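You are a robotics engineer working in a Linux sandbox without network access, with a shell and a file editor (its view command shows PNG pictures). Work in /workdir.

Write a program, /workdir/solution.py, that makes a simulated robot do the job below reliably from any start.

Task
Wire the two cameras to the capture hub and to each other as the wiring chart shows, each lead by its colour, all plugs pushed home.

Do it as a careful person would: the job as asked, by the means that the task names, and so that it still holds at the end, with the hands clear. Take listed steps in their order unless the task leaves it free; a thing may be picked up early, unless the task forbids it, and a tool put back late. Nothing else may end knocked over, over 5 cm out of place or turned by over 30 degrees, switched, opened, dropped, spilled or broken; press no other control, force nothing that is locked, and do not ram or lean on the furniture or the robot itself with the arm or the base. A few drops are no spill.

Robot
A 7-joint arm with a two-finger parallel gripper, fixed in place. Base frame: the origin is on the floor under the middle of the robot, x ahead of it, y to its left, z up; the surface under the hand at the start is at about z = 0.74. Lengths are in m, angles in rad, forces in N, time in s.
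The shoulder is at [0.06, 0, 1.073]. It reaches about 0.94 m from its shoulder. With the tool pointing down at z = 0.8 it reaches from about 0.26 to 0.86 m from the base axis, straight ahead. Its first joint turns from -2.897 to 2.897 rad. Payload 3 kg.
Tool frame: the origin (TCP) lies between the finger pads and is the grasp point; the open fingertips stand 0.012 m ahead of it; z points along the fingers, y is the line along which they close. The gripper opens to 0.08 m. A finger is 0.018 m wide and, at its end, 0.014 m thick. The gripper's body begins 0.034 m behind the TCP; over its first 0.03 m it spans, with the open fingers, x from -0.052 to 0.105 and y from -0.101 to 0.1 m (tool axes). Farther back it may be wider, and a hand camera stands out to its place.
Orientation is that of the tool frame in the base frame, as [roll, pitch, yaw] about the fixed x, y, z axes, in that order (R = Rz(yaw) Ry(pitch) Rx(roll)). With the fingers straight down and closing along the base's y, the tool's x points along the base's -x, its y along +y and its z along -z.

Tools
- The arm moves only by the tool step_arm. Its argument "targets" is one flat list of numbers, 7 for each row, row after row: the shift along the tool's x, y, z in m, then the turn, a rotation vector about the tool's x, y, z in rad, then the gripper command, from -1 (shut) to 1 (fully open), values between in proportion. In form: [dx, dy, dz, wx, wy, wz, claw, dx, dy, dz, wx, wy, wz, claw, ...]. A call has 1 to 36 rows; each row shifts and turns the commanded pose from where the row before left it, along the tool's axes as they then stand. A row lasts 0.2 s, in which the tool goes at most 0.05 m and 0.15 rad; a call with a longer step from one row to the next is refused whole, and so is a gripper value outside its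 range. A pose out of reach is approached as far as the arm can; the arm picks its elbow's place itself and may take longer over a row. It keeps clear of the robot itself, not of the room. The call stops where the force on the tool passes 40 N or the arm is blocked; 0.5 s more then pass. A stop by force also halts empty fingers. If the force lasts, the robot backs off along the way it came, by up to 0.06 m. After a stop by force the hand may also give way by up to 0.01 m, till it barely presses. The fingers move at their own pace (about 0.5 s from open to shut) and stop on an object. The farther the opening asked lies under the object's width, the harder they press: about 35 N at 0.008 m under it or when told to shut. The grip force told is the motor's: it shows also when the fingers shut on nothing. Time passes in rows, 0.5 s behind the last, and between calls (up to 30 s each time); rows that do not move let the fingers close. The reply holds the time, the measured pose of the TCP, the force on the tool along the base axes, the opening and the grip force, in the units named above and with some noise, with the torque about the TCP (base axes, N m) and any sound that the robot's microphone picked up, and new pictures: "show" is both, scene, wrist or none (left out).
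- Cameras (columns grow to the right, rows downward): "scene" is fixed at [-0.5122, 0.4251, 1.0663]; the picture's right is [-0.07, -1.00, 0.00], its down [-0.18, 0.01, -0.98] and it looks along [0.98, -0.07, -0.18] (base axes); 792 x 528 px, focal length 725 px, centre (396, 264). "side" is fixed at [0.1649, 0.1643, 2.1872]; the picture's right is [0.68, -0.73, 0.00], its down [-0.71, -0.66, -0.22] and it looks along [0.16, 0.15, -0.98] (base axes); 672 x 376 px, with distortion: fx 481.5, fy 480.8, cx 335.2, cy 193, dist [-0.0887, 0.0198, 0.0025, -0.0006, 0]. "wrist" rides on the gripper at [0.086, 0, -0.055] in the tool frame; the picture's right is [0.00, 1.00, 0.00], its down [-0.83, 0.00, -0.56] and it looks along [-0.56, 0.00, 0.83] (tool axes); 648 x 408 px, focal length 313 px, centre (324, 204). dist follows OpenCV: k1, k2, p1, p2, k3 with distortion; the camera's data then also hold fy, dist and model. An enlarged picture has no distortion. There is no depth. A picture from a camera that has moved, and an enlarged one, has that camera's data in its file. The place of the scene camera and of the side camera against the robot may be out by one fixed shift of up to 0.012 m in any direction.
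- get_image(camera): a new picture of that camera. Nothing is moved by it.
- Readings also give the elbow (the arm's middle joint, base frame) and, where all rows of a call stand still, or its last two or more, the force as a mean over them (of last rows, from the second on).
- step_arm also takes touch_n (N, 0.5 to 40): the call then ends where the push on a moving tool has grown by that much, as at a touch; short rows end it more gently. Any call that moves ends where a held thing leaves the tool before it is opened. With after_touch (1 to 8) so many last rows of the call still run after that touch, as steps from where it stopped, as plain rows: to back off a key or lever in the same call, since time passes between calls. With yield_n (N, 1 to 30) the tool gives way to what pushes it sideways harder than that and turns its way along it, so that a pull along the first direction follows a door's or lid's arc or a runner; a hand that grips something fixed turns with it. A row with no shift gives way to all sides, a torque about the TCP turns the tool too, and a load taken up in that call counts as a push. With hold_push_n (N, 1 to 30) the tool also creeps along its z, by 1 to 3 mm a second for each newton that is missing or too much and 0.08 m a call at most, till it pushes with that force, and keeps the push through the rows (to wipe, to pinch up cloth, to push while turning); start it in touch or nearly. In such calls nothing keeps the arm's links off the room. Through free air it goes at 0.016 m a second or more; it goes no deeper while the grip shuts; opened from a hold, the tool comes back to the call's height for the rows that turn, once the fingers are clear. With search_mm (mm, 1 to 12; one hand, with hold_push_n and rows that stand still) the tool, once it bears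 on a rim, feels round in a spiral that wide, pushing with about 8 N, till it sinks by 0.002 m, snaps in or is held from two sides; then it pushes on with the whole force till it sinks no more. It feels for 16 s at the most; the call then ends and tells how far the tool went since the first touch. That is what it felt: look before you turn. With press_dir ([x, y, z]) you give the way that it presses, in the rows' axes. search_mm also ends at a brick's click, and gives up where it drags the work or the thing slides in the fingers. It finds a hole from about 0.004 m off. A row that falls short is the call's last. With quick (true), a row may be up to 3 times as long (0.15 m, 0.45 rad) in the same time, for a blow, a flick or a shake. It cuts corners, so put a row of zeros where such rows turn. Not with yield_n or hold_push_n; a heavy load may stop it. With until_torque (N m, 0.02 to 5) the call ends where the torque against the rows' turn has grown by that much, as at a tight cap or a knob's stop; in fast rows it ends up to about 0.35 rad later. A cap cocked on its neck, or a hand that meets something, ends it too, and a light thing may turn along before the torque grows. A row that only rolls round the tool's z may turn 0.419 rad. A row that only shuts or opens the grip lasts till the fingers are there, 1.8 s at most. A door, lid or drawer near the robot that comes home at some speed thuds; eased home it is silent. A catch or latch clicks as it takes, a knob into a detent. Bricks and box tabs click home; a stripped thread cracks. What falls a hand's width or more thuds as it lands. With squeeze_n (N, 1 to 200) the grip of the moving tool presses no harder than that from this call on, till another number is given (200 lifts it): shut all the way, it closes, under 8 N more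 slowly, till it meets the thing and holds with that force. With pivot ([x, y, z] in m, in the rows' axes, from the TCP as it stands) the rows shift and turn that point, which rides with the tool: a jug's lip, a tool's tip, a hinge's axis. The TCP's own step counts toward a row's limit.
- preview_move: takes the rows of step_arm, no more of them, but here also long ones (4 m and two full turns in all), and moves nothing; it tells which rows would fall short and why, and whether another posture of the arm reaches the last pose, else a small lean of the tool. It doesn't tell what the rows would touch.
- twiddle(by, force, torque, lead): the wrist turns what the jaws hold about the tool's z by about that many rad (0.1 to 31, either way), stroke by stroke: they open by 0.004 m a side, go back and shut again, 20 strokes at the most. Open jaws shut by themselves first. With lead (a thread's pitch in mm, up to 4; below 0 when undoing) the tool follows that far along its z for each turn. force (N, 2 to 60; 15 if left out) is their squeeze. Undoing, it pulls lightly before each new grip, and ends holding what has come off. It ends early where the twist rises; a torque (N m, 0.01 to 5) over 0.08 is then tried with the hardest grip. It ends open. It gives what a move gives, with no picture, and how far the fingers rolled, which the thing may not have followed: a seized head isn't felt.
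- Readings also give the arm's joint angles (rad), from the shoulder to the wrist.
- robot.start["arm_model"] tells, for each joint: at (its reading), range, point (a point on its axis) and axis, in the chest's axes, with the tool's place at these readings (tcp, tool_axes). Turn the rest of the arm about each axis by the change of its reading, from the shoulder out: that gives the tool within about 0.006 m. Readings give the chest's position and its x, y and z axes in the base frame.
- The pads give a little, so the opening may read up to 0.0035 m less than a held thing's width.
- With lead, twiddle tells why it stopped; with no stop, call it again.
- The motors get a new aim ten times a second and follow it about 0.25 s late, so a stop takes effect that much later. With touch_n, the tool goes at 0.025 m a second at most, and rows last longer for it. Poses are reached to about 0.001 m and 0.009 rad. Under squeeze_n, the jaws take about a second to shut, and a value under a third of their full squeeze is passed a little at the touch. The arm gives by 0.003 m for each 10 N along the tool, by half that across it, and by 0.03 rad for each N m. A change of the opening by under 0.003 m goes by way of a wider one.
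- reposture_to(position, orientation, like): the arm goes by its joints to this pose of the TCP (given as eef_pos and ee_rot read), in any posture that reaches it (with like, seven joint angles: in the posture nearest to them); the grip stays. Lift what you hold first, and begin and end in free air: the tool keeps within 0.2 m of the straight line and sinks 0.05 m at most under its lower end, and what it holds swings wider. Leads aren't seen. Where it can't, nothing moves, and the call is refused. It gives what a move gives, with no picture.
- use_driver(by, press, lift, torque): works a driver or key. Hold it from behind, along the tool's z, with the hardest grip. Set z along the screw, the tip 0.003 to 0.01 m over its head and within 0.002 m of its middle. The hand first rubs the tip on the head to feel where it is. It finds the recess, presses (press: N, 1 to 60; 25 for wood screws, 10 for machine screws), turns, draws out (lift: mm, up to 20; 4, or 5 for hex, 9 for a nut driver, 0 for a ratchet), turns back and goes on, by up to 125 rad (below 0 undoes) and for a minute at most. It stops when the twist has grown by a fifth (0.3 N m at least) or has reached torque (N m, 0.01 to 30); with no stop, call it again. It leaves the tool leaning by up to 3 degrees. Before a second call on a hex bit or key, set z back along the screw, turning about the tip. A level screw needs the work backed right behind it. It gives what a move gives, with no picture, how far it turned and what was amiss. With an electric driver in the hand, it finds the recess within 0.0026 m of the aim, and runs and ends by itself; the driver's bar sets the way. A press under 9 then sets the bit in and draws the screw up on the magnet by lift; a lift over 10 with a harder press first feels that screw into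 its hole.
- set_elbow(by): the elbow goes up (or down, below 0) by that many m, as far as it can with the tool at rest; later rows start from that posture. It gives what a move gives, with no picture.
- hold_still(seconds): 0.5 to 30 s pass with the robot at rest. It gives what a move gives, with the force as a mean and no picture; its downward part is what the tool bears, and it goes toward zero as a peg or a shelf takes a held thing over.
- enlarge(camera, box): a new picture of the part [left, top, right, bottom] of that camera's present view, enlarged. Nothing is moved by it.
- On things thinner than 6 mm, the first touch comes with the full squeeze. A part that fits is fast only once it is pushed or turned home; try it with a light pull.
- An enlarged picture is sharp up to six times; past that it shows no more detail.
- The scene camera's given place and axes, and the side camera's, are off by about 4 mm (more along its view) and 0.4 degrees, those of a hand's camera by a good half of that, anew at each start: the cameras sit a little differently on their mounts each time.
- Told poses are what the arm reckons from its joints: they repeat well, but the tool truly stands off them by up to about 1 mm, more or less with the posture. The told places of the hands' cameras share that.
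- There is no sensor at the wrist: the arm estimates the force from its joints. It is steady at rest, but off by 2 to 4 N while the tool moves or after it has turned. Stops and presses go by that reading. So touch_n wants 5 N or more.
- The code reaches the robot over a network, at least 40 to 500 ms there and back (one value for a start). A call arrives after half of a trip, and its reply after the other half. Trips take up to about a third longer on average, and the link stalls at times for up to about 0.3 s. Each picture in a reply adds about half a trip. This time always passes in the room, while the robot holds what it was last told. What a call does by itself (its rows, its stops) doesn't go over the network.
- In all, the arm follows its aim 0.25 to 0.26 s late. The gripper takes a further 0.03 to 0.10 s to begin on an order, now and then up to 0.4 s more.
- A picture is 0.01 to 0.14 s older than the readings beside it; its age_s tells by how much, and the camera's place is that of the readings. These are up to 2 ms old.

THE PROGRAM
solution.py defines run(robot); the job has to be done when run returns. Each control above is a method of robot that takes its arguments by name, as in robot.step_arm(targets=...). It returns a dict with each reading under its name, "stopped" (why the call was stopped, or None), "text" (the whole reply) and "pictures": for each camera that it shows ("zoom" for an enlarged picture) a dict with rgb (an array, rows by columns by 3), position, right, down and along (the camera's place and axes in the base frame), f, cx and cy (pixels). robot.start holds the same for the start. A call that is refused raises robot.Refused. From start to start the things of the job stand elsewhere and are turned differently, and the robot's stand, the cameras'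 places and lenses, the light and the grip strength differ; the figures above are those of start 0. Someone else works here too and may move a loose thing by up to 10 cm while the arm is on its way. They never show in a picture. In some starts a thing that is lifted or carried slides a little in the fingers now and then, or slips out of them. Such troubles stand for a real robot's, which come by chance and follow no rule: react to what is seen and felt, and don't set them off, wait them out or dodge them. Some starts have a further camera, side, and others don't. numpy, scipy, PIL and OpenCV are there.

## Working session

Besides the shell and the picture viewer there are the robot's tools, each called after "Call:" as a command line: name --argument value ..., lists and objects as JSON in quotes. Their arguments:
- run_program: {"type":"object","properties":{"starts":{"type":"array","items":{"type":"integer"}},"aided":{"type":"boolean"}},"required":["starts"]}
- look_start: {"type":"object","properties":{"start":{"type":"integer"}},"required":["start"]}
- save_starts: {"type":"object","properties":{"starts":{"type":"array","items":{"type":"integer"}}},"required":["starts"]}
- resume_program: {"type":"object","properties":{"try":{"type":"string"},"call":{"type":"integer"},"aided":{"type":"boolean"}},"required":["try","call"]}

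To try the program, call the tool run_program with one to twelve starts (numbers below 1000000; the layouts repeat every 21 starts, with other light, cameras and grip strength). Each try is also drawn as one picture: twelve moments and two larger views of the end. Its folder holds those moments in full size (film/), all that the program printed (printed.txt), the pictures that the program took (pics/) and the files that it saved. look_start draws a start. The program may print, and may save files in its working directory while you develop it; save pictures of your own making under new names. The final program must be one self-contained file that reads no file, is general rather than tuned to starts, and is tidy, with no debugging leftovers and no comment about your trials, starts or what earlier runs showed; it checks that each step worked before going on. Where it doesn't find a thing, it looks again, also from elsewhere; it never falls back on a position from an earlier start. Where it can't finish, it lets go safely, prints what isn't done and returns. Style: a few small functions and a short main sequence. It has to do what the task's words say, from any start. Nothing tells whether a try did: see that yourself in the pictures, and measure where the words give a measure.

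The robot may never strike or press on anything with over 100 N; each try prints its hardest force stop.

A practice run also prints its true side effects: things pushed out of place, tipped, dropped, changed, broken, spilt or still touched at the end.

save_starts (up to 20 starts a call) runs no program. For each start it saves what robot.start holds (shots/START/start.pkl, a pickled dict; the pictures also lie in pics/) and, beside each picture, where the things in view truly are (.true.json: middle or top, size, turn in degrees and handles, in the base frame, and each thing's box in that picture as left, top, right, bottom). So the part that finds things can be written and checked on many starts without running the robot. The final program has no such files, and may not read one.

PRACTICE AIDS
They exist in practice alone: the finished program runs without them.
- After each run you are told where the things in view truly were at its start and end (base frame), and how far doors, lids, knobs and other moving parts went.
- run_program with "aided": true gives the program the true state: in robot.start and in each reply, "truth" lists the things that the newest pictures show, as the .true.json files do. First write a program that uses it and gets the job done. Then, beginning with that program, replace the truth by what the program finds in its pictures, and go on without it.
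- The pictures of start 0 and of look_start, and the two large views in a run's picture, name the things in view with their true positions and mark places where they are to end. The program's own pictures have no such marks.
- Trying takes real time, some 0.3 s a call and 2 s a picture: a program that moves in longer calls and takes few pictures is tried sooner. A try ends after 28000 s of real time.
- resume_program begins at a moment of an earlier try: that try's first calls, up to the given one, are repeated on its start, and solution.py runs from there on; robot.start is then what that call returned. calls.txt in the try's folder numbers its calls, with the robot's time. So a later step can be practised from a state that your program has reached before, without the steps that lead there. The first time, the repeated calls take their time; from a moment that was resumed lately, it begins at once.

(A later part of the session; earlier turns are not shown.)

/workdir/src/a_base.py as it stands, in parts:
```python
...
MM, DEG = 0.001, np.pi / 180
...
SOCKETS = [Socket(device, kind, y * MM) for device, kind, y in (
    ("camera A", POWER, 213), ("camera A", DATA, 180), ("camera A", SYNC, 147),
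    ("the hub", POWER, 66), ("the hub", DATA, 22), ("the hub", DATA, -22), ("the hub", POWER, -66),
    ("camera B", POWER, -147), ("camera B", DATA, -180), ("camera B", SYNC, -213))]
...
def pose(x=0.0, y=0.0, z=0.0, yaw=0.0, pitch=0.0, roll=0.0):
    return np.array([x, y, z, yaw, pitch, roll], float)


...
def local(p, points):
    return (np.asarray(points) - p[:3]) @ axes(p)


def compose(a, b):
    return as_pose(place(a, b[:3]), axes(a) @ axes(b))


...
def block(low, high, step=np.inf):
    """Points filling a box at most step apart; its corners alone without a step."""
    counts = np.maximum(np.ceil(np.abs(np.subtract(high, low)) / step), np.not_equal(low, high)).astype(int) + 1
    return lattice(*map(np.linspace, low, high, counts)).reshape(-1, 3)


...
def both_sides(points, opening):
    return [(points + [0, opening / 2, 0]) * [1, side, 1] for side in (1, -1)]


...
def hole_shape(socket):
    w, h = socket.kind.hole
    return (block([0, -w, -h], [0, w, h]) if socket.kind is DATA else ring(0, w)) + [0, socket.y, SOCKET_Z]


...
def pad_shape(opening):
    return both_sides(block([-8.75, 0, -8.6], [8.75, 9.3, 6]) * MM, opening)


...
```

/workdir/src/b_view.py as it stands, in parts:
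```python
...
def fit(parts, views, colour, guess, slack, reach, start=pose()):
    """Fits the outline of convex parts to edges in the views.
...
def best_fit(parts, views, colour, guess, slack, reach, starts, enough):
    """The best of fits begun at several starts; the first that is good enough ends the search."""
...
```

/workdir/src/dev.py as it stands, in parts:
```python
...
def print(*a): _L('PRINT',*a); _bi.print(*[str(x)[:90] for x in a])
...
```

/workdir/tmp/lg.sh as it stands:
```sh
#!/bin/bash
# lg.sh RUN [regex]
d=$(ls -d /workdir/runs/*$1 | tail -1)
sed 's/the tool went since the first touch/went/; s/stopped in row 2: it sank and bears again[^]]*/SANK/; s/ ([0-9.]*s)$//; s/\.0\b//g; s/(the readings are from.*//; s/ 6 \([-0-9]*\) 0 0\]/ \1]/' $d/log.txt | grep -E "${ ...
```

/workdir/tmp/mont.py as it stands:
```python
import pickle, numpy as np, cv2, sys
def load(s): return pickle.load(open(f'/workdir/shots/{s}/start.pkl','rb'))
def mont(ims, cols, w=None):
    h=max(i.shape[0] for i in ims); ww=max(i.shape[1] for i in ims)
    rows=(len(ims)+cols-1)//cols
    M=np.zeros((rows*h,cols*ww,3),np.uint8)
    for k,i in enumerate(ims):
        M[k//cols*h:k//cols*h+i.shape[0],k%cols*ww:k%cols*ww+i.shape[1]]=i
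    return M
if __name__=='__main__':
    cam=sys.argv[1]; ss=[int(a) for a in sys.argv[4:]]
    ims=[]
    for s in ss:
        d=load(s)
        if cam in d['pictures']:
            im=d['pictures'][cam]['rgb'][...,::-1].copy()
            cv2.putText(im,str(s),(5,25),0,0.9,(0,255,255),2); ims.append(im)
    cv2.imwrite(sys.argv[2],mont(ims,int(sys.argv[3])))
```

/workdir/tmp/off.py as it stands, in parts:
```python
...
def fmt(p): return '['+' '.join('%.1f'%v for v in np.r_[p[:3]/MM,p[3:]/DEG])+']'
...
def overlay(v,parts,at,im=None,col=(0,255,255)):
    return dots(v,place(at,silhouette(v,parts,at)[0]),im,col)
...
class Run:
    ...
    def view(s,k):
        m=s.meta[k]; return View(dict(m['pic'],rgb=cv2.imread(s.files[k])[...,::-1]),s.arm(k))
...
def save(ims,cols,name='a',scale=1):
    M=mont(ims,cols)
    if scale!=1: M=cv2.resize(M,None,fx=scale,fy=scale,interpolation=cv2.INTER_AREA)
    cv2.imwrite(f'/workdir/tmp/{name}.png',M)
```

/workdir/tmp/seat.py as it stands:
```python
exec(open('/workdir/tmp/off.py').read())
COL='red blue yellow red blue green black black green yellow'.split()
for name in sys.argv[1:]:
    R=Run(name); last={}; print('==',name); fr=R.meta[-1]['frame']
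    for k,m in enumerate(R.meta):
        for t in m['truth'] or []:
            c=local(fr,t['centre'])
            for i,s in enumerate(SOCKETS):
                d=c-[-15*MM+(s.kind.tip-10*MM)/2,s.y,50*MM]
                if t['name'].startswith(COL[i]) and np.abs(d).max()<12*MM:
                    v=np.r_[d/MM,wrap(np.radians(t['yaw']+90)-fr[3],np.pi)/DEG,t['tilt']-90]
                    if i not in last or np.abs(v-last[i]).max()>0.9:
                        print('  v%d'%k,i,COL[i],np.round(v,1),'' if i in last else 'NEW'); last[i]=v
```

View /workdir/tmp/a.png

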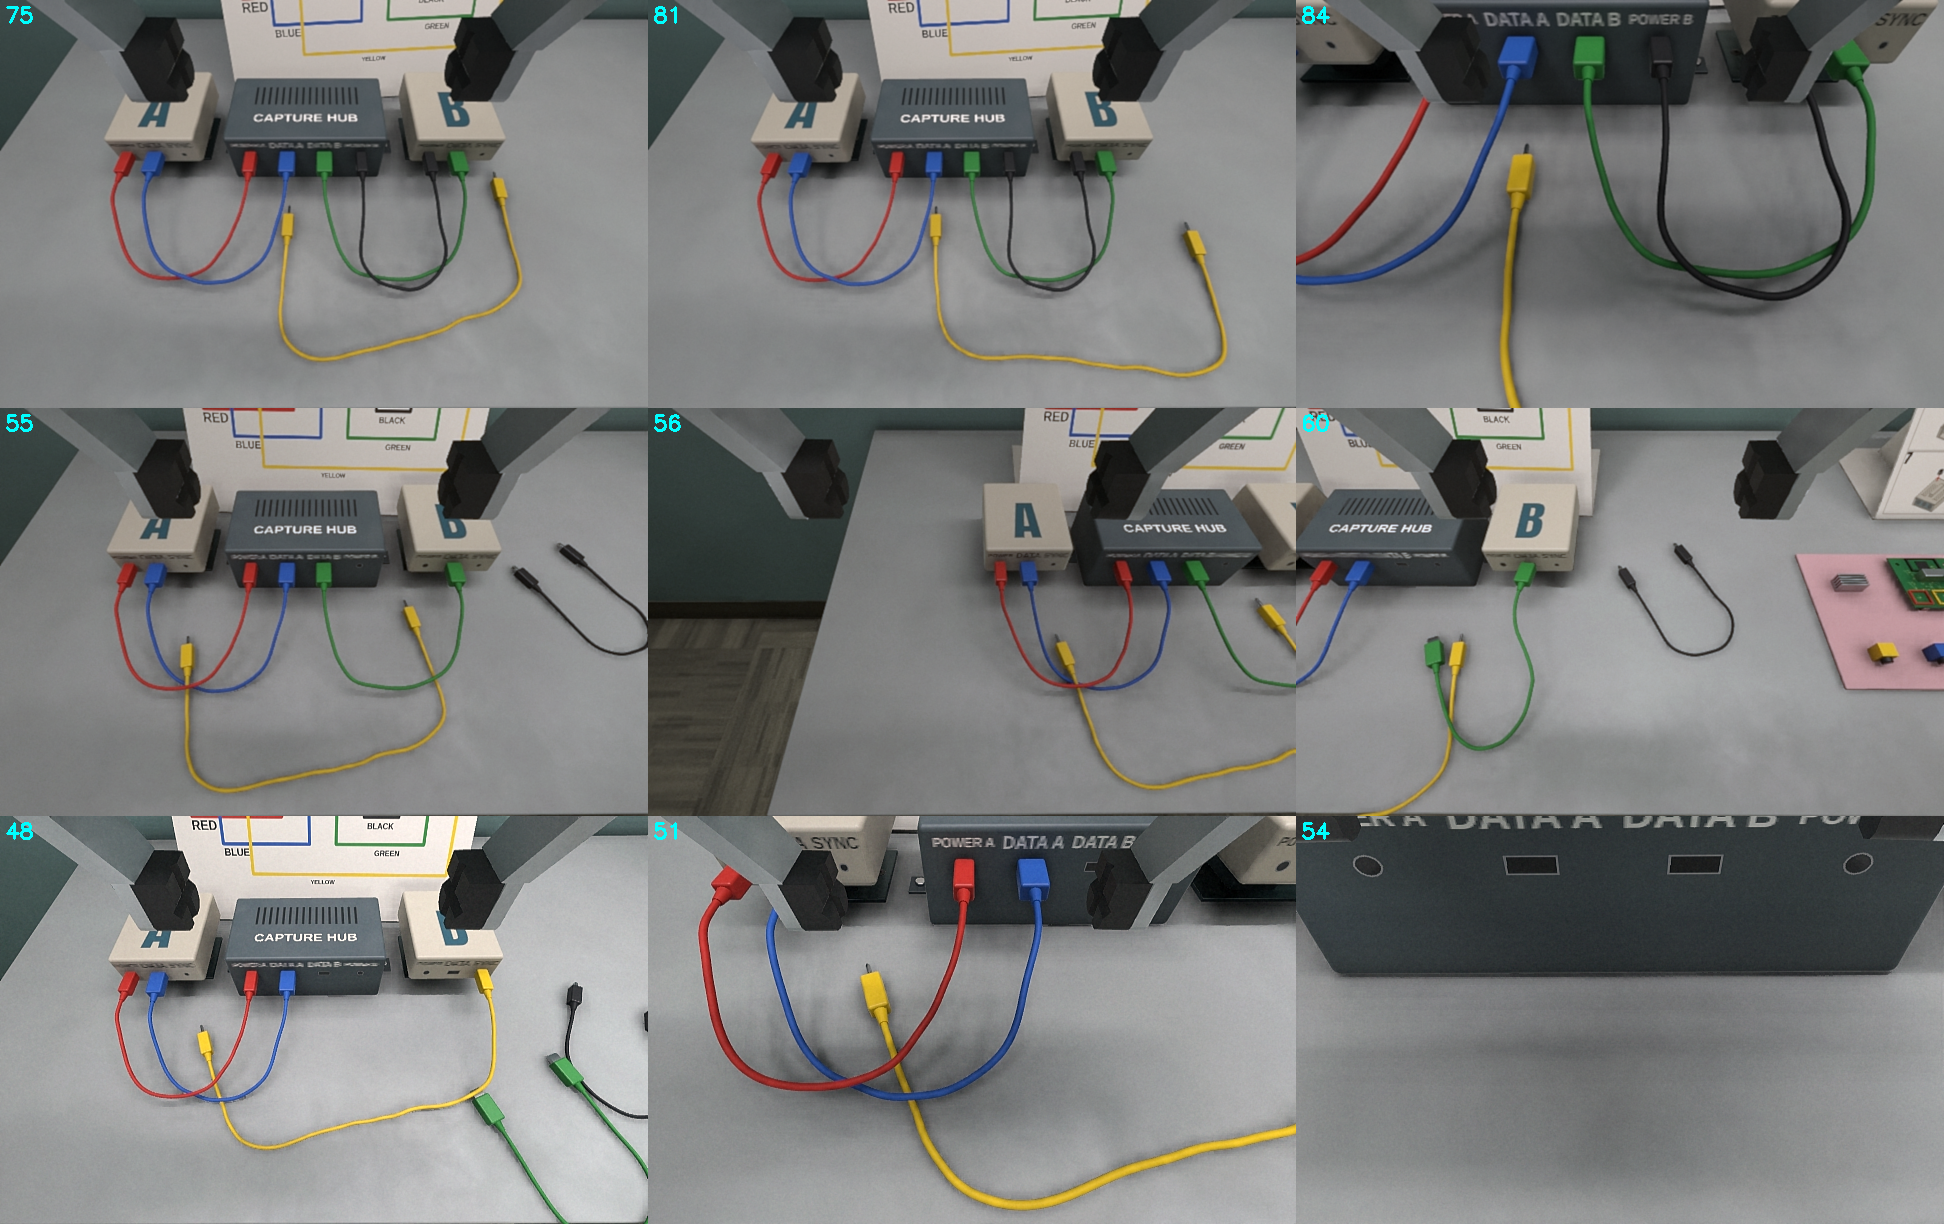

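```bash
cd /workdir
cat > tmp/err.py <<'EOF'
import re,sys,glob,numpy as np
np.set_printoptions(suppress=True,precision=2)
for name in sys.argv[1:]:
  for d in sorted(glob.glob('/workdir/runs/'+name+'*')):
    L=open(d+'/log.txt').read(); out=[d.split('/')[-1]]
    for key in ('measure_plug','measure_grip'):
        E=np.array([[float(v) for v in m.split()] for m in re.findall(key+r'.*ERR \[([^\]]*)\]',L)])
        if len(E): out+=[key[8:],np.median(E,0),np.abs(E-np.median(E,0)).max(0)]
    E=np.array([[float(v) for v in m.split()] for m in re.findall(r'push_home True off \[([^\]]*)\]',L)])
    if len(E): out+=['home',np.median(E,0)[:3]]
    print(*out)
EOF
python tmp/err.py 009
cat > tmp/t3.py <<'EOF'
exec(open('/workdir/tmp/off.py').read())
for lo,hi,hx in ((-8.6,6,8.75),(-10.6,4,8.75)):
  print(lo,hi)
  for s in (1,2,4,5):
    R=Run('009_start%d'%s); v=R.view(1)
    shape=both_sides(block([-hx,0,lo],[hx,9.3,hi])*MM,v.opening)
    at,q=best_fit(shape,[v],'black',v.hand,pose(*[5*MM]*3,*[1e-4]*3),5*MM,[pose(0,y*MM,z*MM) for y,z in product((0,-4,4),repeat=2)],0.99)
    err=-local(v.hand,at[:3])
    for k in (2,3,4): R.meta[k]['mount_error']=err
    rig,q2=best_fit([hole_shape(x) for x in SOCKETS],[R.view(k) for k in (2,3,4)],'black',pose(),pose(8*MM,8*MM,8*MM,2*DEG,1e-4,1e-4),5*MM,[pose(),pose(-3*MM,0,-2*MM)],0.99)
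    print(s,err/MM,'%.2f'%q,fmt(compose(R.meta[2]['frame'],rig)),'%.2f'%q2)
    if s==5: save([overlay(v,shape,at)],1)
EOF
python tmp/t3.py
```

```text
009_start1 plug [0.  0.5 2.2 0.3] [0.7 0.6 0.6 1.1] grip [ 0.1  0.4  2.  -0.3] [0.5 0.6 0.4 0.8] home [0.15 0.   2.1 ]
009_start2 plug [ 0.25  0.6  -0.35  0.1 ] [0.75 0.8  0.45 1.3 ] grip [ 0.8  0.2 -0.1 -0.1] [1.  0.5 1.1 0.6] home [ 1.4 -0.1  0.1]
009_start4 plug [1.3 0.1 1.  0.1] [0.9 0.7 0.4 0.9] grip [ 1.5   0.    0.75 -0.15] [1.5  0.7  1.05 0.45] home [ 0.3  -0.4   1.15]
009_start5 plug [ 0.6 -0.1 -0.1  0.2] [0.8 0.4 0.4 1.1] grip [ 0.8  0.1 -0.1  0.3] [1.6 0.4 1.2 1.4] home [1.15 0.3  0.1 ]
-8.6 6
1 [ 1.53 -1.59 -3.38] 0.67 [476.9 590.7 741.9 45.0 -0.0 -0.0] 0.91
2 [-0.55 -0.68 -0.1 ] 0.75 [441.5 555.4 739.8 44.9 -0.0 0.0] 0.90
4 [ 1.31 -0.61  2.88] 0.72 [442.4 556.1 741.2 45.0 -0.0 -0.0] 0.87
5 [ 0.54 -1.23 -0.3 ] 0.77 [477.5 590.5 739.8 45.0 -0.0 0.0] 0.93
-10.6 4
1 [ 1.73 -1.6  -6.39] 0.61 [477.1 590.9 738.9 45.0 -0.0 -0.0] 0.92
2 [-0.59 -0.68 -2.06] 0.75 [441.5 555.3 737.9 44.9 -0.0 0.0] 0.90
4 [ 1.26 -0.61  0.94] 0.72 [442.4 556.0 739.3 45.0 -0.0 -0.0] 0.87
5 [ 0.51 -1.23 -2.26] 0.78 [477.5 590.5 737.8 45.0 -0.0 0.0] 0.93
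```

```bash
cd /workdir && cat > tmp/t3.py <<'EOF'
exec(open('/workdir/tmp/off.py').read())
ims=[]
for s in (1,2,4,5):
    R=Run('009_start%d'%s); v=R.view(1)
    shape=pad_shape(v.opening)
    F=[fit(shape,[v],'black',v.hand,pose(*[5*MM]*3,*[1e-4]*3),5*MM,pose(0,y*MM,z*MM)) for y,z in product((0,-4,4),repeat=2)]
    print(s,v.opening,[(fmt(-local(v.hand,a[:3])),round(q,2)) for a,q in F])
    at,q=max(F,key=lambda f:f[1]); im=overlay(v,shape,at); ims.append(np.clip(255*(im/255.)**0.6,0,255).astype(np.uint8))
save(ims,2,scale=1.4)
EOF
python tmp/t3.py
```

```text
1 0.0304 [('[1.8 -1.6 -4.5]', np.float64(0.61)), ('[1.7 -1.6 -3.3]', np.float64(0.66)), ('[1.8 -1.6 -4.5]', np.float64(0.61)), ('[-11.0 3.1 5.5]', np.float64(0.19)), ('[-1.8 4.7 6.5]', np.float64(0.09)), ('[-1.3 4.5 -2.1]', np.float64(0.28)), ('[1.8 -1.6 -4.5]', np.float64(0.61)), ('[1.5 -1.6 -3.4]', np.float64(0.67)), ('[1.8 -1.6 -4.5]', np.float64(0.61))]
2 0.0299 [('[-0.6 -0.7 -0.1]', np.float64(0.75)), ('[-0.6 -0.7 -0.1]', np.float64(0.75)), ('[-0.6 -0.7 -0.1]', np.float64(0.75)), ('[-0.6 -0.7 -0.1]', np.float64(0.75)), ('[-0.6 -0.7 -0.1]', np.float64(0.75)), ('[-0.6 -0.7 -0.1]', np.float64(0.75)), ('[-0.6 -0.7 -0.1]', np.float64(0.75)), ('[-0.6 -0.7 -0.1]', np.float64(0.75)), ('[-0.6 -0.7 -0.1]', np.float64(0.75))]
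4 0.0301 [('[1.3 -0.6 2.9]', np.float64(0.72)), ('[1.3 -0.6 2.9]', np.float64(0.72)), ('[1.3 -0.6 2.9]', np.float64(0.71)), ('[1.3 -0.6 2.9]', np.float64(0.72)), ('[1.3 -0.6 2.9]', np.float64(0.72)), ('[1.3 -0.6 0.7]', np.float64(0.45)), ('[1.3 -0.6 2.9]', np.float64(0.72)), ('[1.3 -0.6 2.9]', np.float64(0.72)), ('[1.3 -0.6 0.7]', np.float64(0.47))]
5 0.0294 [('[0.5 -1.2 -0.3]', np.float64(0.77)), ('[0.5 -1.2 -0.3]', np.float64(0.77)), ('[0.5 -1.2 -0.3]', np.float64(0.77)), ('[0.5 -1.2 -0.3]', np.float64(0.77)), ('[0.4 -1.2 -0.1]', np.float64(0.75)), ('[0.5 -1.2 -0.3]', np.float64(0.77)), ('[0.5 -1.2 -0.3]', np.float64(0.77)), ('[0.5 -1.2 -0.3]', np.float64(0.77)), ('[0.5 -1.2 -0.3]', np.float64(0.77))]
```

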